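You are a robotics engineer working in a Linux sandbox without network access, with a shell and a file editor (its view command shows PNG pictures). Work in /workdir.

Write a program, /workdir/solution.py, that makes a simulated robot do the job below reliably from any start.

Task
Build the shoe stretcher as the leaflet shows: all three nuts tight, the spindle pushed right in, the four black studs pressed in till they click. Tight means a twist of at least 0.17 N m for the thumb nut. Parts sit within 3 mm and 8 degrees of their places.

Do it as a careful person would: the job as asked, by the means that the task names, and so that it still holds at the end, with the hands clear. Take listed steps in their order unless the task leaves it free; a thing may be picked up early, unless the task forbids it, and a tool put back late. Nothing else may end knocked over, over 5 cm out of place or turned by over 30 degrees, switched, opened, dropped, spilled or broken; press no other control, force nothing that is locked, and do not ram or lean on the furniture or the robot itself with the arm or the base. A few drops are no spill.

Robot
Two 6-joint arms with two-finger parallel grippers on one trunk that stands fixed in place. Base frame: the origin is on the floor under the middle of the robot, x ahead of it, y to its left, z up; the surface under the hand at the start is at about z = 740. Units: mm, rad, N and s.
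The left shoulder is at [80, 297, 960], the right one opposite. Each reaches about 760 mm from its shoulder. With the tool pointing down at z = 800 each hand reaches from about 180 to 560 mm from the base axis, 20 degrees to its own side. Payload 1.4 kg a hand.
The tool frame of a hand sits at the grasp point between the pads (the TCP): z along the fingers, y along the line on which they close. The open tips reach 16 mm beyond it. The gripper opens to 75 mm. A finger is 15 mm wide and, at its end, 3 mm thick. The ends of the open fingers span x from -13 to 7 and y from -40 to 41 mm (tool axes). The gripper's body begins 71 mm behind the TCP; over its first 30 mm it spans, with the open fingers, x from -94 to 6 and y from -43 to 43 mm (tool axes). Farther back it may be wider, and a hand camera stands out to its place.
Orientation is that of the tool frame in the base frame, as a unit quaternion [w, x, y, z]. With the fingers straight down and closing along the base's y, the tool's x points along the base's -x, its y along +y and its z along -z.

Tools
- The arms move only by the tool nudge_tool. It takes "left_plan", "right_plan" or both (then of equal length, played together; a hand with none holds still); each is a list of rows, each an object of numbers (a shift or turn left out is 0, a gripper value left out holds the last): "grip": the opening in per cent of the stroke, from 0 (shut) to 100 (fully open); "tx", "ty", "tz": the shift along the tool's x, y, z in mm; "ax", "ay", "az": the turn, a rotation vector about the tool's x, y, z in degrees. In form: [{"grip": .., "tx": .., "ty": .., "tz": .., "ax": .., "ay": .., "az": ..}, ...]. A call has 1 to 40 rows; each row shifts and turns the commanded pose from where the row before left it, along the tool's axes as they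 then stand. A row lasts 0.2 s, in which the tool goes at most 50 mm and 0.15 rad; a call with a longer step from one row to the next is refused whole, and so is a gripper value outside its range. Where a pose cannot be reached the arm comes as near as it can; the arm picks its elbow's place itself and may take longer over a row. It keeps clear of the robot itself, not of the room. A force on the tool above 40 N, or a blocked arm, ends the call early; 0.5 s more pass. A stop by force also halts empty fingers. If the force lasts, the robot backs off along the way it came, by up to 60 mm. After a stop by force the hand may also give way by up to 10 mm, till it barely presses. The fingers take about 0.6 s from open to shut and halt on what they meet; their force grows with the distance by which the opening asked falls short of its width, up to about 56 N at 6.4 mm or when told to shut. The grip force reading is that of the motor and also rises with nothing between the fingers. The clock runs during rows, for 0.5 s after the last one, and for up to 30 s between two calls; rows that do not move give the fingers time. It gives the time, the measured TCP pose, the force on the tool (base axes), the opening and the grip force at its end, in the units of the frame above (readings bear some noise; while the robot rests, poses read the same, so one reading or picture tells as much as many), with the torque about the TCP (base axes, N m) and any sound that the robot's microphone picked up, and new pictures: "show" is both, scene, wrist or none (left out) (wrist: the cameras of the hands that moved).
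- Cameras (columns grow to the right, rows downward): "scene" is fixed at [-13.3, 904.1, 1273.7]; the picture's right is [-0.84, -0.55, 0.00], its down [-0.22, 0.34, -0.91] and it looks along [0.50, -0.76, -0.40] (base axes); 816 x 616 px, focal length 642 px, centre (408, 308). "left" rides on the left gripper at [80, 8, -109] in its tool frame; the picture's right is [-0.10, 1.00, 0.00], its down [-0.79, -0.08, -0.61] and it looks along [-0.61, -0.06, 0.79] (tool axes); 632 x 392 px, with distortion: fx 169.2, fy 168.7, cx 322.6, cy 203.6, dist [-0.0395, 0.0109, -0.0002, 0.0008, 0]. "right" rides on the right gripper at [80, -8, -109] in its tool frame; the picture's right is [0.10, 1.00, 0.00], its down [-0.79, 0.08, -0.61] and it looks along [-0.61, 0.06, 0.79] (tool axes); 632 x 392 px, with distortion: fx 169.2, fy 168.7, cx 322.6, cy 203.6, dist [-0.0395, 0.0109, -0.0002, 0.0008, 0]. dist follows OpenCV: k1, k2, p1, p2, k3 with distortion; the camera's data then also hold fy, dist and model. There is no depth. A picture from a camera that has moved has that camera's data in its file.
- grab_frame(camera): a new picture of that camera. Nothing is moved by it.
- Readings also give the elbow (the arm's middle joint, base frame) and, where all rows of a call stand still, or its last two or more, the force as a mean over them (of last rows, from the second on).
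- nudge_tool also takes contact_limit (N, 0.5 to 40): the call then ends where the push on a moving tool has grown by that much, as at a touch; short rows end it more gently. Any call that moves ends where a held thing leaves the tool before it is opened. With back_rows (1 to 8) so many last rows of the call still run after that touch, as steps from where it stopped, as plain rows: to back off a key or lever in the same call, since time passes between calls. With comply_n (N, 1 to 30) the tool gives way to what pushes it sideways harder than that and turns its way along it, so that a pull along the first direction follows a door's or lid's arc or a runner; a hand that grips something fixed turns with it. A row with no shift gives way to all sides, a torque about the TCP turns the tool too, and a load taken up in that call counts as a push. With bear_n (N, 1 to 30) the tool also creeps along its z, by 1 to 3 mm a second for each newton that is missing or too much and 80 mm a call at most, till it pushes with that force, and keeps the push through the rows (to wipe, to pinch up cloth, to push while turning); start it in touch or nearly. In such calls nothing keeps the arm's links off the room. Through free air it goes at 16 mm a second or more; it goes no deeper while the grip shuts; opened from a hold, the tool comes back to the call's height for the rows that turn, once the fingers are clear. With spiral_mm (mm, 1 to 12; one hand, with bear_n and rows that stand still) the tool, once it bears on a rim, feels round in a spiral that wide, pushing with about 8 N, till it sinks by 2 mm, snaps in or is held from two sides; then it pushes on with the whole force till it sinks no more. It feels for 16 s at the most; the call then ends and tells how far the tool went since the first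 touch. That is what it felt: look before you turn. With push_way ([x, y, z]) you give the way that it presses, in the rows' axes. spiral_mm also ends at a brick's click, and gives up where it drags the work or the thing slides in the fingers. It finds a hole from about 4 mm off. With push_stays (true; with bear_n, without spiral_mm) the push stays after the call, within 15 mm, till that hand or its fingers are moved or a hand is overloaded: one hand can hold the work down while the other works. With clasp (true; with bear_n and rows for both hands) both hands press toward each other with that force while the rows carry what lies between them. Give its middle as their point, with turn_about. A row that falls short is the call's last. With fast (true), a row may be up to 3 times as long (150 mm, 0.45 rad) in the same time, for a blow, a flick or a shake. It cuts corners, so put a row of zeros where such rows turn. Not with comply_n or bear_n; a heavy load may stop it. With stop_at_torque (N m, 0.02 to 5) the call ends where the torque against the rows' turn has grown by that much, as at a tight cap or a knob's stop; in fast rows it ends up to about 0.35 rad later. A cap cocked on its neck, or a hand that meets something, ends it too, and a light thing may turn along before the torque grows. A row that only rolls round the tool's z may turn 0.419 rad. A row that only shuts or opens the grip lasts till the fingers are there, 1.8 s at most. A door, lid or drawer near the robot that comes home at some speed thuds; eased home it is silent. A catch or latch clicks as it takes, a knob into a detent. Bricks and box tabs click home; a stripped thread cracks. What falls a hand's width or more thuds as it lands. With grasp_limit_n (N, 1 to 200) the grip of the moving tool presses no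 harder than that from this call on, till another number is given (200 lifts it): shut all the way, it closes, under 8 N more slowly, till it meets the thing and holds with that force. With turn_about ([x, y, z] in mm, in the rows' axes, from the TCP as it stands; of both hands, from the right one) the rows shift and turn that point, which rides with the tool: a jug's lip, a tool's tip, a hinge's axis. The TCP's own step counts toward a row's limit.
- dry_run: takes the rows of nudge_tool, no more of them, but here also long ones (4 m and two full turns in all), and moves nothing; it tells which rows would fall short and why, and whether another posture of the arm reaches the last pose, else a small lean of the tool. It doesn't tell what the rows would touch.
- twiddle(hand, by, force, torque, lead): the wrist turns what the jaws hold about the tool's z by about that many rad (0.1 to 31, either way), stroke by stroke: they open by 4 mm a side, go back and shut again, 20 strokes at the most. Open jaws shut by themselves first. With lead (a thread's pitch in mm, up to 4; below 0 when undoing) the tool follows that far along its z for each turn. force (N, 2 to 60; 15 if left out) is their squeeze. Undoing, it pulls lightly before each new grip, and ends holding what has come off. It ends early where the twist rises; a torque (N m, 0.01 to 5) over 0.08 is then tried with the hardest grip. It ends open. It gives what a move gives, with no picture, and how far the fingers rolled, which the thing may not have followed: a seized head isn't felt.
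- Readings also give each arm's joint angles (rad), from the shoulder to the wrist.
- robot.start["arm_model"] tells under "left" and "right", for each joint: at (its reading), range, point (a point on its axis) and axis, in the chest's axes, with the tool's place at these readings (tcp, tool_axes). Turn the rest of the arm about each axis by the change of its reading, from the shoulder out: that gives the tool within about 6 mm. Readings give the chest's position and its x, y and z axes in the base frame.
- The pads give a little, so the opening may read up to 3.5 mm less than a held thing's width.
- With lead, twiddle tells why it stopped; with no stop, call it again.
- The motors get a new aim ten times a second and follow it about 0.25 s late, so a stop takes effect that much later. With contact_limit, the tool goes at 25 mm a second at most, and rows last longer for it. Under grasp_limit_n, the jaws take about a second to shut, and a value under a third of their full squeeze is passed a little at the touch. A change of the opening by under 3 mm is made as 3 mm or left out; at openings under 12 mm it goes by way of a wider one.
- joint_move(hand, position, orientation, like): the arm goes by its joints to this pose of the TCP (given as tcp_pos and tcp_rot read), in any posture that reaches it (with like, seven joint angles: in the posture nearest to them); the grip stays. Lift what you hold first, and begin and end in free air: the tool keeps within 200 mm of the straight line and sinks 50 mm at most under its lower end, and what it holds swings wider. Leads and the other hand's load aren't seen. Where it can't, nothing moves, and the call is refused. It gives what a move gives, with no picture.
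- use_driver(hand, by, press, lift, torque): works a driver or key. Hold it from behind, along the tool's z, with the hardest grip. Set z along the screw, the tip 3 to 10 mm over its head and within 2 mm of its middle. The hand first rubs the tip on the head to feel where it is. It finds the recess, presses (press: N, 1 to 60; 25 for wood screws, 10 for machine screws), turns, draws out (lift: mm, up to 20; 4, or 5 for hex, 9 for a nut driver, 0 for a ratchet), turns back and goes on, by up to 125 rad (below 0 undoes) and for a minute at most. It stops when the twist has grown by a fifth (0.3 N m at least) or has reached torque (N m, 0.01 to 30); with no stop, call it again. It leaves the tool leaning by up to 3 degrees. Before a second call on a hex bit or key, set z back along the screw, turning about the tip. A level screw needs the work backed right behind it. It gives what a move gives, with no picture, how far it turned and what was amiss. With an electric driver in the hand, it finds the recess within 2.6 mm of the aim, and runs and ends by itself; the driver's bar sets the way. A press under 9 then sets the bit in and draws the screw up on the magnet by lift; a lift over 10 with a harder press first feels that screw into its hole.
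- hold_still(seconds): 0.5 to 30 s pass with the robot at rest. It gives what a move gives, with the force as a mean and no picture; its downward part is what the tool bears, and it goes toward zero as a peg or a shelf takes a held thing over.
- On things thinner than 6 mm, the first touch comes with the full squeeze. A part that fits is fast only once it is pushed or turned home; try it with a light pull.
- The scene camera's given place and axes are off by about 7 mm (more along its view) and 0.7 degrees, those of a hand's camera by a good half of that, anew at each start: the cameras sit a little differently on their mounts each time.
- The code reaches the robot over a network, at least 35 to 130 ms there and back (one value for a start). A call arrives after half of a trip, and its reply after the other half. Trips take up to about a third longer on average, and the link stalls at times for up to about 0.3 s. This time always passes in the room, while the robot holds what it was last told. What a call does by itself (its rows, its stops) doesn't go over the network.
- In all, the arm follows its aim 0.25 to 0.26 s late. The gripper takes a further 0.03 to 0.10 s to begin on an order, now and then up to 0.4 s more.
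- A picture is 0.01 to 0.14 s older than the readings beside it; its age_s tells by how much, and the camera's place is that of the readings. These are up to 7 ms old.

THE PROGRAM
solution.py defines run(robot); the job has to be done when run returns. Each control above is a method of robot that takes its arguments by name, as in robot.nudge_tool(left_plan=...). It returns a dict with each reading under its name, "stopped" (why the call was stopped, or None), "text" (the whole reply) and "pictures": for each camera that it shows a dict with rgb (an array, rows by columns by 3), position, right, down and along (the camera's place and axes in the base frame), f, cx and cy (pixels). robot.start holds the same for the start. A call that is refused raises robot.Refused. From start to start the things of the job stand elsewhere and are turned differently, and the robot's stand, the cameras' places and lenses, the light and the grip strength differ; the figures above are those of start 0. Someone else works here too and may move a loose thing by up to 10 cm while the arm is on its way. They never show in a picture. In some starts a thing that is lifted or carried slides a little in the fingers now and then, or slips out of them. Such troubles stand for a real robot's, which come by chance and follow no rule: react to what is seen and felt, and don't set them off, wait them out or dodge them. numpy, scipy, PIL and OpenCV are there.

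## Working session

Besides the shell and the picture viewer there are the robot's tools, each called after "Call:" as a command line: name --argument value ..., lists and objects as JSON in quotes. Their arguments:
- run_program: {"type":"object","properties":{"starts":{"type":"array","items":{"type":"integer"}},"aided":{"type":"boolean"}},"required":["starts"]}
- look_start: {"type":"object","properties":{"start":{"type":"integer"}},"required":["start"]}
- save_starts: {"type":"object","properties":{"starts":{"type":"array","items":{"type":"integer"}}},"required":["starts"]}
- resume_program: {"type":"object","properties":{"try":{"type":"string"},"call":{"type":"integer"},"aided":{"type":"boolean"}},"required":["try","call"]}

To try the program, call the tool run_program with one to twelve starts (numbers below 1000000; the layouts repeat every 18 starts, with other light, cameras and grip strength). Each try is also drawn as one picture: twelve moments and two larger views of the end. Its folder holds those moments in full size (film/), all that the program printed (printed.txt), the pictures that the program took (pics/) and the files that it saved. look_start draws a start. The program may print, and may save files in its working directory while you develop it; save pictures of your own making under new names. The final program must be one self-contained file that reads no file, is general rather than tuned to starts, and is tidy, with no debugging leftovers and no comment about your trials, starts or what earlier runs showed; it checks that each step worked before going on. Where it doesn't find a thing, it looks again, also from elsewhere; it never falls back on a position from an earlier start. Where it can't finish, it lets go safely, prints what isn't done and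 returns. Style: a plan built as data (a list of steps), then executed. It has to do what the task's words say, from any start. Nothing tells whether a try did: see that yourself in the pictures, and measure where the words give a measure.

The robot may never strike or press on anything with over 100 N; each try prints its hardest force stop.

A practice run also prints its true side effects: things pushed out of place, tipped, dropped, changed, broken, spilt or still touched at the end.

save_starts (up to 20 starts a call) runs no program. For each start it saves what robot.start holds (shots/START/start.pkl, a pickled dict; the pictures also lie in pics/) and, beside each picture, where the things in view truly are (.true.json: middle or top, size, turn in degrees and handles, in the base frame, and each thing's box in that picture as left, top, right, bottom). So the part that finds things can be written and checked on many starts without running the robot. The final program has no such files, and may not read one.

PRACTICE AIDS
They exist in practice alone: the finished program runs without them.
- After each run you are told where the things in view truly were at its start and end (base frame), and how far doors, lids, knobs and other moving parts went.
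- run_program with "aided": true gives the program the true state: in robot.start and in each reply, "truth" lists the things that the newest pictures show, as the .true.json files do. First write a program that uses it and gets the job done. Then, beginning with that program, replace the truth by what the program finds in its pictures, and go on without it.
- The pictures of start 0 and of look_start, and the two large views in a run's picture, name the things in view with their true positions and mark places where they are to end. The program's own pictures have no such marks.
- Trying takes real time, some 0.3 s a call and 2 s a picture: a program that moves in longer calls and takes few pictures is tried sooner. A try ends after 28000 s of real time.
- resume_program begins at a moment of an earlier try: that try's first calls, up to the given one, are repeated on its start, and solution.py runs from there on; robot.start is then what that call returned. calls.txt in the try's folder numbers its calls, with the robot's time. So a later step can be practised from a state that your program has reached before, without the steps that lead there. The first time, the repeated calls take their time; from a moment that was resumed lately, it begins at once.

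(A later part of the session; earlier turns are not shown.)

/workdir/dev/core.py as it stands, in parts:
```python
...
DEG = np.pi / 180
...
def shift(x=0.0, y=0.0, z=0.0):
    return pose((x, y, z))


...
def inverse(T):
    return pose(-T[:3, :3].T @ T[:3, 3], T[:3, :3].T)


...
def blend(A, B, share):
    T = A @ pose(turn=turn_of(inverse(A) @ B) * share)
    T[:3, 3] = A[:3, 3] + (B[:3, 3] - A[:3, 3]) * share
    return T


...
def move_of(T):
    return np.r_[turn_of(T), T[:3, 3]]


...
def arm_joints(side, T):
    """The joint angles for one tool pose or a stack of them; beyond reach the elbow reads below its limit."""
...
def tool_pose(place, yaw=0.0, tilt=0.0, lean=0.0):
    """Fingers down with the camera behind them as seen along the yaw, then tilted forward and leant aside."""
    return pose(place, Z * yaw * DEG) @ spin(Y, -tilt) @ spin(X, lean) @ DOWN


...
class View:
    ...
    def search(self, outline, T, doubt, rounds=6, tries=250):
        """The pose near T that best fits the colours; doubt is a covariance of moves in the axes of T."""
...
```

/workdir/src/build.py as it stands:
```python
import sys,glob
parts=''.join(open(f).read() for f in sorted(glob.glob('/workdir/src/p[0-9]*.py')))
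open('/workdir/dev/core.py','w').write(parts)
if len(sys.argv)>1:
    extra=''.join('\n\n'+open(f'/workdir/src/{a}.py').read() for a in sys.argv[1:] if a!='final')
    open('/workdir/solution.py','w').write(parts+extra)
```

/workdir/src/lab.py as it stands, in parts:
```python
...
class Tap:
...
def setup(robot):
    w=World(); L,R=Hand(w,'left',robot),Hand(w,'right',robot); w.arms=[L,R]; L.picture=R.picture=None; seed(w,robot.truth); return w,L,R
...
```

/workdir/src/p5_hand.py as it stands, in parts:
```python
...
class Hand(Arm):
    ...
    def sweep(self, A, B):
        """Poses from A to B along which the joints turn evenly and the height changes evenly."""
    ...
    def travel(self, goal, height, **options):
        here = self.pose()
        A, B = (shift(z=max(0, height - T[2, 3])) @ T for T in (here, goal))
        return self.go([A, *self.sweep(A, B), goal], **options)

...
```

Call:
run_program --starts '[2]' --aided true

```text
start 2: the program ran to its end; ended at 90 s after 28 calls; force stops 0; side effects: none; picture: runs/008_start2/film.png
truly, at the start (base frame, mm): stretcher frame middle [317.0, -83.0, 766.0], turned -145.0 degrees; left toe block middle [466.0, -279.0, 758.0], turned -94.0 degrees; right toe block middle [398.0, -293.0, 758.0], turned -94.0 degrees; brass bearing middle [231.0, 43.0, 755.0], turned -143.0 degrees; wedge middle [252.0, 250.0, 760.0], turned 16.0 degrees; heel block middle [307.0, 354.0, 757.0], turned -64.0 degrees; link plate middle [412.0, 89.0, 760.0], turned 7.0 degrees; spindle middle [463.0, 175.0, 764.0], turned -83.0 degrees; pressure stud middle [199.0, -232.0, 758.0], turned -66.0 degrees; pressure stud middle [214.0, -265.0, 758.0], turned -66.0 degrees; pressure stud middle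 [228.0, -298.0, 758.0], turned -66.0 degrees; pressure stud middle [243.0, -330.0, 758.0], turned -66.0 degrees; thumb nut middle [329.0, -205.0, 747.0], turned -92.0 degrees; thumb nut middle [337.0, -253.0, 747.0], turned -27.0 degrees; thumb nut middle [332.0, -363.0, 747.0], turned -6.0 degrees; plug block middle [221.0, -281.0, 747.0], turned -66.0 degrees
truly, at the end (base frame, mm): stretcher frame middle [318.0, -83.0, 766.0], turned -145.0 degrees; left toe block middle [231.0, -171.0, 778.0], turned -164.0 degrees; right toe block middle [269.0, -161.0, 761.0], turned -61.0 degrees; brass bearing middle [231.0, 43.0, 755.0], turned -143.0 degrees; wedge middle [252.0, 250.0, 760.0], turned 16.0 degrees; heel block middle [307.0, 354.0, 757.0], turned -64.0 degrees; link plate middle [412.0, 89.0, 760.0], turned 7.0 degrees; spindle middle [463.0, 175.0, 764.0], turned -83.0 degrees; pressure stud middle [199.0, -232.0, 758.0], turned -66.0 degrees; pressure stud middle [214.0, -265.0, 758.0], turned -66.0 degrees; pressure stud middle [228.0, -298.0, 758.0], turned -66.0 degrees; pressure stud middle [243.0, -330.0, 758.0], turned -66.0 degrees; thumb nut middle [329.0, -205.0, 747.0], turned -92.0 degrees; thumb nut middle [337.0, -253.0, 747.0], turned -27.0 degrees; thumb nut middle [332.0, -363.0, 747.0], turned -6.0 degrees; plug block middle [221.0, -281.0, 747.0], turned -66.0 degrees
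:0.63 nut:0.83 0.72s
#16 released F[-0.5  0.8 -1.2] M[0.03 0.02 0.02] w34.2 aim-read[0. 0. 0.] off(rot,pos) [ 0.5   0.48 11.25 -8.35 56.07 46.2 ]
   #17 nudge_tool right hand out of reach, approached as far as the arm can: row 1 (row 1: the arm would meet the other arm; short by 17.0 mm and 0.0 rad)
   look#17 r ['left toe'] [True] frame:0.69 left toe:0.85 right toe:0.04 bearing:0.86 nut:0.59 nut:0.86 0.30s
#19 at grasp F[0.  0.8 1. ] M[-0.04  0.01  0.  ] w42.3 aim-read[-1.43  0.08 -6.46] off(rot,pos) [ 0.7  -0.36 -0.06 -0.07 -1.38 -6.48]
#20 gripped F[-0.3  0.7  0.3] M[-0.05 -0.06  0.02] w23.5 aim-read[-1.73  0.28 -6.56]
   look#21 r ['left toe'] [True] frame:0.56 left toe:0.88 right toe:0.11 stud:0.98 nut:0.78 nut:0.88 rack:0.96 0.33s
#21 lifted F[-0.6  0.1 -2. ] M[ 0.    0.01 -0.01] w23.5 aim-read[1.81 0.28 1.4 ]
  in hand [-1.48 -0.29 -1.85  2.06 -2.35 -6.23]
   look#22 r ['frame', 'left toe'] [True, True] frame:0.61 left toe:0.88 right toe:0.10 bearing:0.87 nut:0.57 nut:0.85 0.45s
   look#23 r ['frame', 'left toe'] [True, True] frame:0.62 left toe:0.90 right toe:0.12 bearing:0.85 nut:0.56 nut:0.87 0.42s
#23 hover F[ 1.2  0.5 -0.3] M[-0.01 -0.03 -0.03] w23.5 aim-read[-2.78 -0.91 -4.12] off(rot,pos) [-0.16  0.97 -0.05 -3.15 -0.05  3.48]
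   look#24 r ['frame', 'left toe'] [True, True] frame:0.62 left toe:0.90 right toe:0.13 bearing:0.86 nut:0.55 nut:0.90 0.45s
#24 hover F[ 0.5 -0.5 -0.5] M[ 0.04 -0.03  0.  ] w23.5 aim-read[-1.33 -1.89 -4.51] off(rot,pos) [-0.12  0.89  0.04 -3.04 -0.25  3.79]
   #25 nudge_tool right hand out of reach, approached as far as the arm can: row 3 (row 3: the arm would meet the robot's body; short by 0.0 mm and 0.0 rad) | the right tool went since the first touch: [-0.2, -0.3, 0.0]
   look#25 r ['frame', 'left toe'] [True, True] frame:0.65 left toe:0.91 right toe:0.13 bearing:0.87 nut:0.55 nut:0.91 0.46s
#25 spiral F[0.4 0.7 8.2] M[-0.04 -0.02  0.03] w23.5 aim-read[0. 0. 0.] off(rot,pos) [ 0.5   1.33 -0.52 -2.88  0.12 45.68]
   look#26 r ['frame', 'left toe'] [True, True] frame:0.65 left toe:0.92 right toe:0.12 bearing:0.88 nut:0.60 nut:0.89 0.49s
#26 press F[-0.6 -0.6 11.2] M[-0.04 -0.02 -0.02] w23.5 aim-read[0. 0. 0.] off(rot,pos) [ 0.44  1.27 -0.35 -2.83  0.13 45.84]
   look#28 r ['frame', 'left toe'] [True, False] frame:0.70 left toe:0.12 right toe:0.06 bearing:0.87 nut:0.62 nut:0.89 0.33s
#28 released F[ 0.7  0.  -2. ] M[-0.01 -0.04  0.  ] w33.6 aim-read[ 3.51  1.04 17.7 ] off(rot,pos) [ 0.44  1.27 -0.35 -2.83  0.13 45.84]
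```

```bash
cd /workdir; cat runs/008*/printed.txt
```

```text
   look#1 r [] [] frame:0.72 left toe:0.73 right toe:0.84 bearing:0.87 nut:0.92 rack:0.98 0.34s
   look#2 r [] [] frame:0.78 left toe:0.85 right toe:0.84 bearing:0.83 link:0.66 nut:0.85 0.23s
   look#3 r [] [] left toe:0.80 right toe:0.88 nut:0.63 nut:0.94 0.12s
   look#4 r [] [] left toe:0.82 right toe:0.79 stud:0.98 nut:0.90 nut:0.59 rack:0.94 0.17s
   look#5 r ['right toe'] [True] frame:0.88 left toe:0.83 right toe:0.89 nut:0.76 nut:0.54 nut:0.96 rack:0.91 0.21s
#7 at grasp F[-0.5  0.   1.2] M[ 0.01  0.05 -0.01] w42.0 aim-read[-1.39 -0.04 -0.93] off(rot,pos) [ 0.21 -0.17 -0.04 -0.16 -1.34 -0.92]
#8 gripped F[ 1.4  0.6 -0.1] M[0.06 0.02 0.01] w24.4 aim-read[-1.19 -0.24 -0.93]
   look#9 r ['right toe'] [True] frame:0.91 left toe:0.83 right toe:0.87 nut:0.83 nut:0.58 nut:0.96 rack:0.91 0.29s
#9 lifted F[-0.4 -0.8 -1.9] M[ 0.   -0.07  0.05] w24.4 aim-read[ 1.81 -0.33  3.32]
  in hand [ 0.51 -0.46  0.32  2.06  0.93  0.13]
   #10 nudge_tool right hand out of reach, approached as far as the arm can: row 11 (row 11: the arm would meet the other arm; short by 10.0 mm and 0.052 rad)
   look#10 r ['frame', 'right toe'] [True, True] frame:0.76 left toe:0.85 right toe:0.85 bearing:0.86 nut:0.67 nut:0.83 0.20s
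   #11 nudge_tool right hand out of reach, approached as far as the arm can: row 1 (row 1: the arm would meet the other arm; short by 4.0 mm and 0.017 rad)
   look#11 r ['frame', 'right toe'] [True, True] frame:0.77 left toe:0.85 right toe:0.85 bearing:0.85 nut:0.64 nut:0.80 0.19s
#11 hover F[ 1.6  0.2 -0.5] M[ 0.03 -0.04  0.  ] w24.4 aim-read[0. 0. 0.] off(rot,pos) [ 0.07 -0.25 11.31 -7.44 56.11 14.43]
   #12 nudge_tool right hand out of reach, approached as far as the arm can: row 1 (row 1: the arm would meet the other arm; short by 4.0 mm and 0.017 rad)
   look#12 r ['frame', 'right toe'] [True, True] frame:0.77 left toe:0.85 right toe:0.86 bearing:0.85 nut:0.63 nut:0.83 0.18s
#12 hover F[ 1.1  0.8 -0.5] M[ 0.05 -0.01  0.04] w24.4 aim-read[0. 0. 0.] off(rot,pos) [ 0.1  -0.24 11.35 -7.43 56.14 14.4 ]
   #13 nudge_tool right hand out of reach, approached as far as the arm can: row 3 (row 3: the arm would meet the robot's body; short by 0.0 mm and 0.0 rad) | the right tool went since the first touch: [-0.3, -0.3, 0.0]
   look#13 r ['frame', 'right toe'] [True, True] frame:0.79 left toe:0.83 right toe:0.85 bearing:0.82 nut:0.62 nut:0.89 0.19s
#13 spiral F[1.4 0.9 8.9] M[-0.06  0.08  0.06] w24.4 aim-read[0. 0. 0.] off(rot,pos) [ 0.49  0.49 11.03 -8.31 55.92 46.1 ]
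   look#14 r ['frame', 'right toe'] [True, True] frame:0.77 left toe:0.86 right toe:0.85 bearing:0.85 nut:0.61 nut:0.90 0.19s
#14 press F[ 1.   0.2 10.6] M[-0.06  0.04 -0.02] w24.4 aim-read[0. 0. 0.] off(rot,pos) [ 0.5   0.48 11.25 -8.35 56.07 46.2 ]
   #16 nudge_tool right hand out of reach, approached as far as the arm can: row 5 (row 5: the arm would meet the other arm; short by 10.0 mm and 0.0 rad)
   look#16 r ['frame', 'right toe'] [True, False] frame:0.68 left toe:0.79 right toe:0.05 bearing:0.85 nut:0.63 nut:0.83 0.72s
#16 released F[-0.5  0.8 -1.2] M[0.03 0.02 0.02] w34.2 aim-read[0. 0. 0.] off(rot,pos) [ 0.5   0.48 11.25 -8.35 56.07 46.2 ]
   #17 nudge_tool right hand out of reach, approached as far as the arm can: row 1 (row 1: the arm would meet the other arm; short by 17.0 mm and 0.0 rad)
   look#17 r ['left toe'] [True] frame:0.69 left toe:0.85 right toe:0.04 bearing:0.86 nut:0.59 nut:0.86 0.30s
#19 at grasp F[0.  0.8 1. ] M[-0.04  0.01  0.  ] w42.3 aim-read[-1.43  0.08 -6.46] off(rot,pos) [ 0.7  -0.36 -0.06 -0.07 -1.38 -6.48]
#20 gripped F[-0.3  0.7  0.3] M[-0.05 -0.06  0.02] w23.5 aim-read[-1.73  0.28 -6.56]
   look#21 r ['left toe'] [True] frame:0.56 left toe:0.88 right toe:0.11 stud:0.98 nut:0.78 nut:0.88 rack:0.96 0.33s
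#21 lifted F[-0.6  0.1 -2. ] M[ 0.    0.01 -0.01] w23.5 aim-read[1.81 0.28 1.4 ]
  in hand [-1.48 -0.29 -1.85  2.06 -2.35 -6.23]
   look#22 r ['frame', 'left toe'] [True, True] frame:0.61 left toe:0.88 right toe:0.10 bearing:0.87 nut:0.57 nut:0.85 0.45s
   look#23 r ['frame', 'left toe'] [True, True] frame:0.62 left toe:0.90 right toe:0.12 bearing:0.85 nut:0.56 nut:0.87 0.42s
#23 hover F[ 1.2  0.5 -0.3] M[-0.01 -0.03 -0.03] w23.5 aim-read[-2.78 -0.91 -4.12] off(rot,pos) [-0.16  0.97 -0.05 -3.15 -0.05  3.48]
   look#24 r ['frame', 'left toe'] [True, True] frame:0.62 left toe:0.90 right toe:0.13 bearing:0.86 nut:0.55 nut:0.90 0.45s
#24 hover F[ 0.5 -0.5 -0.5] M[ 0.04 -0.03  0.  ] w23.5 aim-read[-1.33 -1.89 -4.51] off(rot,pos) [-0.12  0.89  0.04 -3.04 -0.25  3.79]
   #25 nudge_tool right hand out of reach, approached as far as the arm can: row 3 (row 3: the arm would meet the robot's body; short by 0.0 mm and 0.0 rad) | the right tool went since the first touch: [-0.2, -0.3, 0.0]
   look#25 r ['frame', 'left toe'] [True, True] frame:0.65 left toe:0.91 right toe:0.13 bearing:0.87 nut:0.55 nut:0.91 0.46s
#25 spiral F[0.4 0.7 8.2] M[-0.04 -0.02  0.03] w23.5 aim-read[0. 0. 0.] off(rot,pos) [ 0.5   1.33 -0.52 -2.88  0.12 45.68]
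   look#26 r ['frame', 'left toe'] [True, True] frame:0.65 left toe:0.92 right toe:0.12 bearing:0.88 nut:0.60 nut:0.89 0.49s
#26 press F[-0.6 -0.6 11.2] M[-0.04 -0.02 -0.02] w23.5 aim-read[0. 0. 0.] off(rot,pos) [ 0.44  1.27 -0.35 -2.83  0.13 45.84]
   look#28 r ['frame', 'left toe'] [True, False] frame:0.70 left toe:0.12 right toe:0.06 bearing:0.87 nut:0.62 nut:0.89 0.33s
#28 released F[ 0.7  0.  -2. ] M[-0.01 -0.04  0.  ] w33.6 aim-read[ 3.51  1.04 17.7 ] off(rot,pos) [ 0.44  1.27 -0.35 -2.83  0.13 45.84]
```

View /workdir/runs/008_start2/film.png

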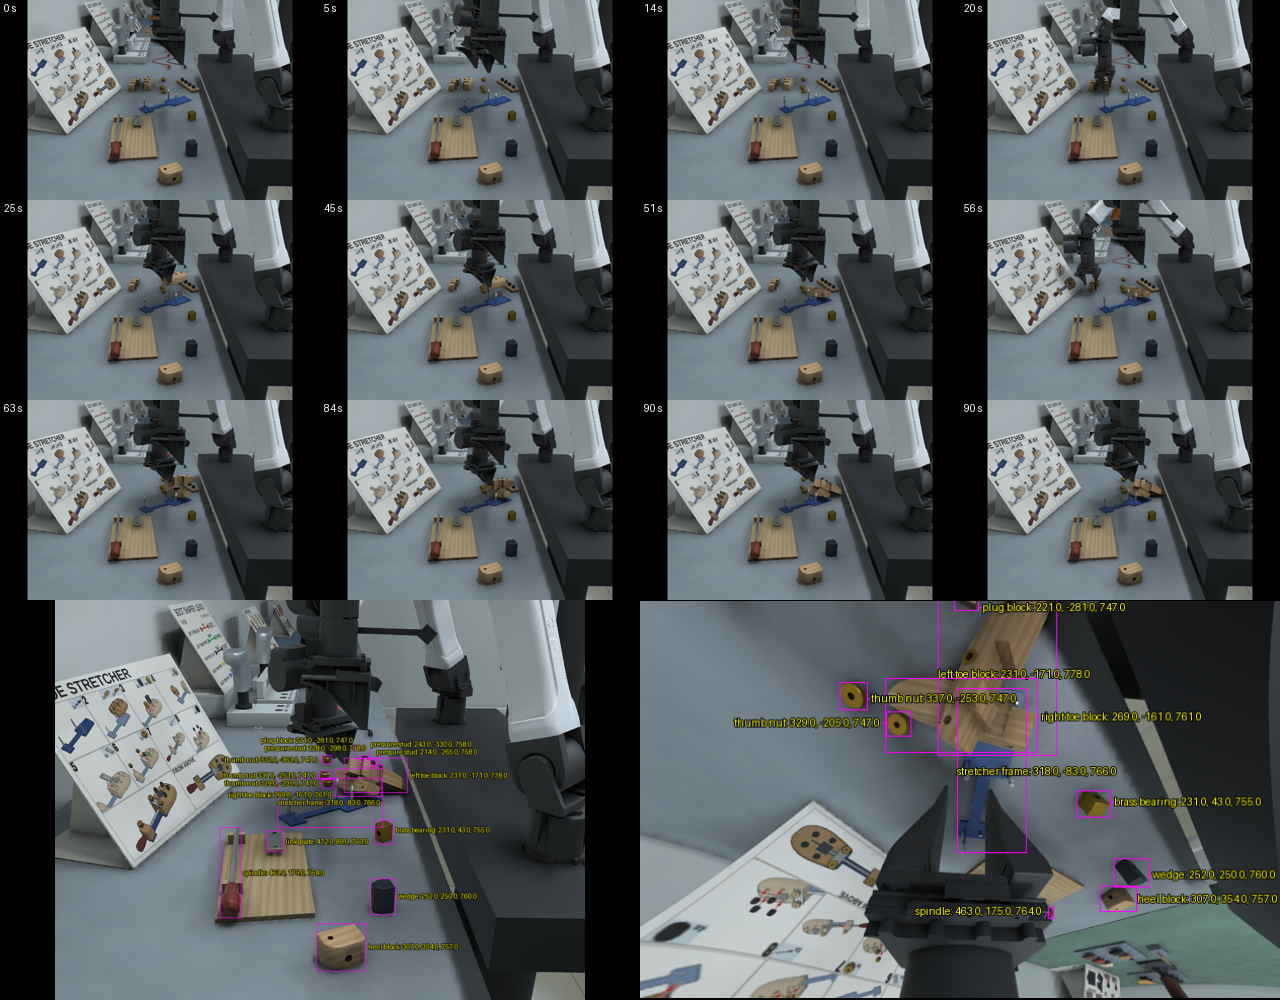

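```bash
cd /workdir/src; cat > exp.py <<'E'
def run(robot):
    w,L,R=setup(Tap(robot)); t0=time.time()
    for goal in [tool_pose((200,-100,800),35),tool_pose((150,-250,800),0),tool_pose((300,200,800),35),tool_pose((800,-300,800),0)]:
        rows=[r for r,_ in R.rows([R.aim@shift(),*R.sweep(R.aim,goal)],45)]
        r=robot.dry_run(right_plan=rows); print(len(rows),r, time.time()-t0)
    m=move_of(inverse(R.aim)@tool_pose((300,200,800),35))/np.repeat([DEG,1],3)
    print(robot.dry_run(right_plan=[dict(zip(("ax", "ay", "az", "tx", "ty", "tz"), m.tolist()))]))
    print(robot.start['arm_model'])
E
python build.py lab lab2 exp
```

```text
(no output)
```

Call:
run_program --starts '[2]'

```text
start 2: the program ran to its end; ended at 1 s after 5 calls; force stops 0; side effects: none; picture: runs/009_start2/film.png
truly, at the start (base frame, mm): stretcher frame middle [317.0, -83.0, 766.0], turned -145.0 degrees; left toe block middle [466.0, -279.0, 758.0], turned -94.0 degrees; right toe block middle [398.0, -293.0, 758.0], turned -94.0 degrees; brass bearing middle [231.0, 43.0, 755.0], turned -143.0 degrees; wedge middle [252.0, 250.0, 760.0], turned 16.0 degrees; heel block middle [307.0, 354.0, 757.0], turned -64.0 degrees; link plate middle [412.0, 89.0, 760.0], turned 7.0 degrees; spindle middle [463.0, 175.0, 764.0], turned -83.0 degrees; pressure stud middle [199.0, -232.0, 758.0], turned -66.0 degrees; pressure stud middle [214.0, -265.0, 758.0], turned -66.0 degrees; pressure stud middle [228.0, -298.0, 758.0], turned -66.0 degrees; pressure stud middle [243.0, -330.0, 758.0], turned -66.0 degrees; thumb nut middle [329.0, -205.0, 747.0], turned -92.0 degrees; thumb nut middle [337.0, -253.0, 747.0], turned -27.0 degrees; thumb nut middle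 [332.0, -363.0, 747.0], turned -6.0 degrees; plug block middle [221.0, -281.0, 747.0], turned -66.0 degrees
truly, at the end (base frame, mm): stretcher frame middle [317.0, -83.0, 766.0], turned -145.0 degrees; left toe block middle [466.0, -279.0, 758.0], turned -94.0 degrees; right toe block middle [398.0, -293.0, 758.0], turned -94.0 degrees; brass bearing middle [231.0, 43.0, 755.0], turned -143.0 degrees; wedge middle [252.0, 250.0, 760.0], turned 16.0 degrees; heel block middle [307.0, 354.0, 757.0], turned -64.0 degrees; link plate middle [412.0, 89.0, 760.0], turned 7.0 degrees; spindle middle [463.0, 175.0, 764.0], turned -83.0 degrees; pressure stud middle [199.0, -232.0, 758.0], turned -66.0 degrees; pressure stud middle [214.0, -265.0, 758.0], turned -66.0 degrees; pressure stud middle [228.0, -298.0, 758.0], turned -66.0 degrees; pressure stud middle [243.0, -330.0, 758.0], turned -66.0 degrees; thumb nut middle [329.0, -205.0, 747.0], turned -92.0 degrees; thumb nut middle [337.0, -253.0, 747.0], turned -27.0 degrees; thumb nut middle [332.0, -363.0, 747.0], turned -6.0 degrees; plug block middle [221.0, -281.0, 747.0], turned -66.0 degrees
hort': 'row 5, 6, 7, 8, 9, 10, 11, 12, 13, 14 (row 5: the arm would meet the other arm; short by 32.0 mm and 0.035 rad; no clear posture reaches the last pose from here)', 'pictures': {}} 1.4384355545043945
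18 {'stopped': None, 'text': "right hand would fall short: row 13, 14, 15, 16, 17, 18 (row 13: the arm can't take that pose from this posture; short by 44.0 mm and 0.0 rad; no clear posture reaches the last pose from here)", 'right hand would fall short': "row 13, 14, 15, 16, 17, 18 (row 13: the arm can't take that pose from this posture; short by 44.0 mm and 0.0 rad; no clear posture reaches the last pose from here)", 'pictures': {}} 1.75850248336792
{'stopped': None, 'text': 'right hand would fall short: row 1 (row 1: the arm would meet the other arm; short by 361.0 mm and 0.506 rad; no clear posture reaches the last pose from here)', 'right hand would fall short': 'row 1 (row 1: the arm would meet the other arm; short by 361.0 mm and 0.506 rad; no clear posture reaches the last pose from here)', 'pictures': {}}
{'left': {'at': [0.80442, 0.36547, 0.0, 1.46922, 1.30289, 1.57359, 0.8032], 'range': [[-2.58309, 3.01942], [-1.53589, 2.05949], [0.0, 0.0], [0.03491, 3.05433], [-1.53589, 1.53589], [0.03491, 3.10669], [-2.05949, 2.05949]], 'point': [[60.0, 300.0, -40.9], [73.9, 285.6, 0.0], [73.9, 285.6, 0.0], [139.3, 217.6, 246.6], [314.1, 35.9, 240.6], [341.8, 7.3, 166.8], [314.5, 35.7, 131.3]], 'axis': [[0.0, 0.0, -1.0], [0.7205, 0.6935, 0.0], [0.0, 0.0, 0.0], [0.7205, 0.6935, 0.0], [0.7205, 0.6935, 0.0], [0.6935, -0.7205, 0.0041], [-0.0048, 0.001, 1.0]], 'slides': [False, False, False, False, False, False, False], 'tcp': [271.2, 35.6, 0.1], 'tool_axes': [[-1.0, 0.0014, -0.0048], [0.0014, 1.0, -0.001], [0.0048, -0.001, -1.0]]}, 'right': {'at': [0.41452, 0.06493, 0.0, 1.62682, 1.44862, 1.56678, 0.41661], 'range': [[-2.58309, 3.01942], [-1.53589, 2.05949], [0.0, 0.0], [0.03491, 3.05433], [-1.53589, 1.53589], [0.03491, 3.10669], [-2.05949, 2.05949]], 'point': [[60.0, -300.0, -40.9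], [78.3, -291.9, 0.0], [78.3, -291.9, 0.0], [94.0, -285.0, 263.4], [323.2, -184.1, 293.4], [359.5, -168.2, 219.4], [323.3, -184.0, 184.1]], 'axis': [[0.0, 0.0, 1.0], [-0.4028, 0.9153, 0.0], [0.0, 0.0, 0.0], [-0.4028, 0.9153, 0.0], [-0.4028, 0.9153, 0.0], [-0.9153, -0.4028, -0.001], [-0.0007, 0.0041, -1.0]], 'slides': [False, False, False, False, False, False, False], 'tcp': [279.2, -183.4, 53.1], 'tool_axes': [[-1.0, 0.0021, 0.0007], [0.0021, 1.0, 0.0041], [-0.0007, 0.0041, -1.0]]}}
```

```bash
cd /workdir; cat runs/009*/printed.txt | cut -c1-1500
```

```text
9 {'stopped': None, 'text': 'right hand would fall short: row 5, 6, 7, 8, 9 (row 5: the arm would meet the other arm; short by 20.0 mm and 0.052 rad; no clear posture reaches the last pose from here; it does with the tool turned by [0.209, 0.157, 0.0] rad about the base axes)', 'right hand would fall short': 'row 5, 6, 7, 8, 9 (row 5: the arm would meet the other arm; short by 20.0 mm and 0.052 rad; no clear posture reaches the last pose from here; it does with the tool turned by [0.209, 0.157, 0.0] rad about the base axes)', 'pictures': {}} 0.5959537029266357
11 {'stopped': None, 'text': "right hand would fall short: row 9, 10, 11 (row 9: the arm would meet the robot's body; short by 11.0 mm and 0.0 rad; no clear posture reaches the last pose from here)", 'right hand would fall short': "row 9, 10, 11 (row 9: the arm would meet the robot's body; short by 11.0 mm and 0.0 rad; no clear posture reaches the last pose from here)", 'pictures': {}} 0.914909839630127
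14 {'stopped': None, 'text': 'right hand would fall short: row 5, 6, 7, 8, 9, 10, 11, 12, 13, 14 (row 5: the arm would meet the other arm; short by 32.0 mm and 0.035 rad; no clear posture reaches the last pose from here)', 'right hand would fall short': 'row 5, 6, 7, 8, 9, 10, 11, 12, 13, 14 (row 5: the arm would meet the other arm; short by 32.0 mm and 0.035 rad; no clear posture reaches the last pose from here)', 'pictures': {}} 1.4384355545043945
18 {'stopped': None, 'text': "right hand would fall short: row 13, 14, 15, 16, 17, 18 (row 13: the arm can't take that pose from this posture; short by 44.0 mm and 0.0 rad; no clear posture reaches the last pose from here)", 'right hand would fall short': "row 13, 14, 15, 16, 17, 18 (row 13: the arm can't take that pose from this posture; short by 44.0 mm and 0.0 rad; no clear posture reaches the last pose from here)", 'pictures': {}} 1.75850248336792
{'stopped': None, 'text': 'right hand would fall short: row 1 (row 1: the arm would meet the other arm; short by 361.0 mm and 0.506 rad; no clear posture reaches the last pose from here)', 'right hand would fall short': 'row 1 (row 1: the arm would meet the other arm; short by 361.0 mm and 0.506 rad; no clear posture reaches the last pose from here)', 'pictures': {}}
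{'left': {'at': [0.80442, 0.36547, 0.0, 1.46922, 1.30289, 1.57359, 0.8032], 'range': [[-2.58309, 3.01942], [-1.53589, 2.05949], [0.0, 0.0], [0.03491, 3.05433], [-1.53589, 1.53589], [0.03491, 3.10669], [-2.05949, 2.05949]], 'point': [[60.0, 300.0, -40.9], [73.9, 285.6, 0.0], [73.9, 285.6, 0.0], [139.3, 217.6, 246.6], [314.1, 35.9, 240.6], [341.8, 7.3, 166.8], [314.5, 35.7, 131.3]], 'axis': [[0.0, 0.0, -1.0], [0.7205, 0.6935, 0.0], [0.0, 0.0, 0.0], [0.7205, 0.6935, 0.0], [0.7205, 0.6935, 0.0], [0.6935, -0.7205, 0.0041], [-0.0048, 0.001, 1.0]], 'slides': [False, False, False, False, False, False, False], 'tcp': [271.2, 35.6, 0.1], 'tool_axes': [[-1.0, 0.0014, -0.0048], [0.0014, 1.0, -0.001], [0.0048, -0.001, -1.0]]}, 'right': {'at': [0.41452, 0.06493, 0.0, 1.62682, 1.44862, 1.56678, 0.41661], 'range': [[-2.58309, 3.01942], [-1.53589, 2.05949], [0.0, 0.0], [0.03491, 3.05433], [-1.53589, 1.53589], [0.03491, 3.10669], [-2.05949, 2.05949]], 'point': [[60.0, -300.0, -40.9], [78.3, -291.9, 0.0], [78.3, -291.9, 0.0], [94.0, -285.0, 263.4], [323.2, -184.1, 293.4], [359.5, -168.2, 219.4], [323.3, -184.0, 184.1]], 'axis': [[0.0, 0.0, 1.0], [-0.4028, 0.9153, 0.0], [0.0, 0.0, 0.0], [-0.4028, 0.9153, 0.0], [-0.4028, 0.9153, 0.0], [-0.9153, -0.4028, -0.001], [-0.0007, 0.0041, -1.0]], 'slides': [False, False, False, False, False, False, False], 'tcp': [279.2, -183.4, 53.1], 'tool_axes': [[-1.0, 0.0021, 0.0007], [0.0021, 1.0, 0.0041], [-0.0007, 0.0041, -1.0]]}}
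```

```bash
cd /workdir/src; cat > exp.py <<'E'
import re
def run(robot):
    w,L,R=setup(Tap(robot)); out=[]
    L.travel(tool_pose((150,560,960),70),900); R.travel(tool_pose((380,-250,900),0),900)
    def row(A,B): return dict(zip(("ax", "ay", "az", "tx", "ty", "tz"), (move_of(inverse(A)@B)/np.repeat([DEG,1],3)).tolist()))
    def probe(S,d,tag):
        P=[R.aim,blend(R.aim,S,.5),S]+[shift(*(np.array(d)*k))@S for k in range(1,39)]
        t=robot.dry_run(right_plan=[row(a,b) for a,b in zip(P,P[1:])])['text']
        m=re.search(r'\(row (\d+): ([^;]*);',t)
        if m: k=int(m[1]); out.append((tag,k,m[2],P[k],L.aim)); print(tag,k,m[2][-14:],P[k][:3,3],arm_joints(-1,P[k]))
        else: print(tag,'free',t[:60])
    for y in (-300,-200,-100,0,100):
        for z in (765,830,900):
            for yaw,tilt in ((0,0),(90,0),(-60,0),(120,0),(20,25),(20,-30)):
                x0=min(330,60+np.sqrt(460**2-(y+300)**2))
                probe(tool_pose((x0,y,z),yaw,tilt),(-6,0,0),(y,z,yaw,tilt))
    for yl,tl in ((-45,0),(-90,0),(0,0),(-90,35),(-135,0)):
        R.travel(tool_pose((330,-250,900),0),900); L.travel(tool_pose((330,90,850),yl,tl),900)
        for yaw in (-45,0,45,90,135):
            for x in (343,300): probe(tool_pose((x,-190,860),yaw),(0,7,0),('arm',yl,tl,yaw,x))
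    pickle.dump(out,open('probe.pkl','wb'))
E
python build.py lab lab2 exp
```

```text
(no output)
```

Call:
run_program --starts '[2]' --aided true

```text
start 2: the program ran to its end; ended at 49 s after 152 calls; force stops 0; side effects: none; picture: runs/010_start2/film.png
truly, at the start (base frame, mm): stretcher frame middle [317.0, -83.0, 766.0], turned -145.0 degrees; left toe block middle [466.0, -279.0, 758.0], turned -94.0 degrees; right toe block middle [398.0, -293.0, 758.0], turned -94.0 degrees; brass bearing middle [231.0, 43.0, 755.0], turned -143.0 degrees; wedge middle [252.0, 250.0, 760.0], turned 16.0 degrees; heel block middle [307.0, 354.0, 757.0], turned -64.0 degrees; link plate middle [412.0, 89.0, 760.0], turned 7.0 degrees; spindle middle [463.0, 175.0, 764.0], turned -83.0 degrees; pressure stud middle [199.0, -232.0, 758.0], turned -66.0 degrees; pressure stud middle [214.0, -265.0, 758.0], turned -66.0 degrees; pressure stud middle [228.0, -298.0, 758.0], turned -66.0 degrees; pressure stud middle [243.0, -330.0, 758.0], turned -66.0 degrees; thumb nut middle [329.0, -205.0, 747.0], turned -92.0 degrees; thumb nut middle [337.0, -253.0, 747.0], turned -27.0 degrees; thumb nut middle [332.0, -363.0, 747.0], turned -6.0 degrees; plug block middle [221.0, -281.0, 747.0], turned -66.0 degrees
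truly, at the end (base frame, mm): stretcher frame middle [317.0, -83.0, 766.0], turned -145.0 degrees; left toe block middle [466.0, -279.0, 758.0], turned -94.0 degrees; right toe block middle [398.0, -293.0, 758.0], turned -94.0 degrees; brass bearing middle [231.0, 43.0, 755.0], turned -143.0 degrees; wedge middle [252.0, 250.0, 760.0], turned 16.0 degrees; heel block middle [307.0, 354.0, 757.0], turned -64.0 degrees; link plate middle [412.0, 89.0, 760.0], turned 7.0 degrees; spindle middle [463.0, 175.0, 764.0], turned -83.0 degrees; pressure stud middle [199.0, -232.0, 758.0], turned -66.0 degrees; pressure stud middle [214.0, -265.0, 758.0], turned -66.0 degrees; pressure stud middle [228.0, -298.0, 758.0], turned -66.0 degrees; pressure stud middle [243.0, -330.0, 758.0], turned -66.0 degrees; thumb nut middle [329.0, -205.0, 747.0], turned -92.0 degrees; thumb nut middle [337.0, -253.0, 747.0], turned -27.0 degrees; thumb nut middle [332.0, -363.0, 747.0], turned -6.0 degrees; spindle board middle [420.0, 161.0, 753.0], turned -83.0 degrees
.97 -0.   -0.75]
('arm', 0, 0, 45, 343) 17  the other arm [343. -85. 860.] [0.66 0.56 1.58 1.   0.   0.12]
('arm', 0, 0, 45, 300) 22  the other arm [300. -50. 860.] [ 0.8   0.53  1.63  0.98 -0.   -0.02]
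('arm', 0, 0, 90, 343) 18  the other arm [343. -78. 860.] [0.75 0.52 1.64 0.97 0.   0.82]
('arm', 0, 0, 90, 300) 20  the other arm [300. -64. 860.] [0.86 0.45 1.75 0.94 0.   0.71]
('arm', 0, 0, 135, 343) 21  the other arm [343. -57. 860.] [0.83 0.47 1.73 0.94 0.   1.53]
('arm', 0, 0, 135, 300) 25  the other arm [300. -29. 860.] [0.97 0.45 1.76 0.93 0.   1.39]
('arm', -90, 35, -45, 343) 37  the other arm [343.  55. 860.] [ 0.8   0.77  1.24  1.13 -0.   -1.59]
('arm', -90, 35, -45, 300) 35  the other arm [300.  41. 860.] [ 0.85  0.61  1.51  1.02 -0.   -1.64]
('arm', -90, 35, 0, 343) 34  the other arm [343.  34. 860.] [ 0.8   0.85  1.1   1.19 -0.   -0.8 ]
('arm', -90, 35, 0, 300) 29  the other arm [300.  -1. 860.] [ 0.81  0.61  1.5   1.03 -0.   -0.81]
('arm', -90, 35, 45, 343) 28  the other arm [343.  -8. 860.] [ 0.8   0.77  1.24  1.13 -0.   -0.01]
('arm', -90, 35, 45, 300) 26  the other arm [300. -22. 860.] [ 0.85  0.61  1.51  1.02 -0.   -0.07]
('arm', -90, 35, 90, 343) 23  the other arm [343. -43. 860.] [0.82 0.62 1.5  1.03 0.   0.75]
('arm', -90, 35, 90, 300) 27  the other arm [300. -15. 860.] [0.94 0.59 1.53 1.01 0.   0.63]
('arm', -90, 35, 135, 343) 28  the other arm [343.  -8. 860.] [0.91 0.6  1.52 1.02 0.   1.45]
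('arm', -90, 35, 135, 300) 29  the other arm [300.  -1. 860.] [1.01 0.53 1.63 0.98 0.   1.35]
('arm', -135, 0, -45, 343) 25  the other arm [343. -29. 860.] [ 0.65  0.55  1.61  0.99 -0.   -1.44]
('arm', -135, 0, -45, 300) 24  the other arm [300. -36. 860.] [ 0.71  0.41  1.81  0.92 -0.   -1.5 ]
('arm', -135, 0, 0, 343) 26  the other arm [343. -22. 860.] [ 0.7   0.68  1.4   1.07 -0.   -0.7 ]
('arm', -135, 0, 0, 300) 21  the other arm [300. -57. 860.] [ 0.71  0.47  1.72  0.95 -0.   -0.71]
('arm', -135, 0, 45, 343) 20  the other arm [343. -64. 860.] [0.7  0.61 1.5  1.03 0.   0.08]
('arm', -135, 0, 45, 300) 15  the other arm [300. -99. 860.] [0.71 0.41 1.81 0.92 0.   0.08]
('arm', -135, 0, 90, 343) 14  the other arm [ 343. -106.  860.] [0.7  0.46 1.75 0.94 0.   0.87]
('arm', -135, 0, 90, 300) 9  the other arm [ 300. -141.  860.] [0.7  0.27 2.02 0.86 0.   0.87]
('arm', -135, 0, 135, 343) 12  the other arm [ 343. -120.  860.] [0.7  0.32 1.95 0.88 0.   1.66]
('arm', -135, 0, 135, 300) 13  the other arm [ 300. -113.  860.] [0.81 0.22 2.07 0.85 0.   1.55]
```

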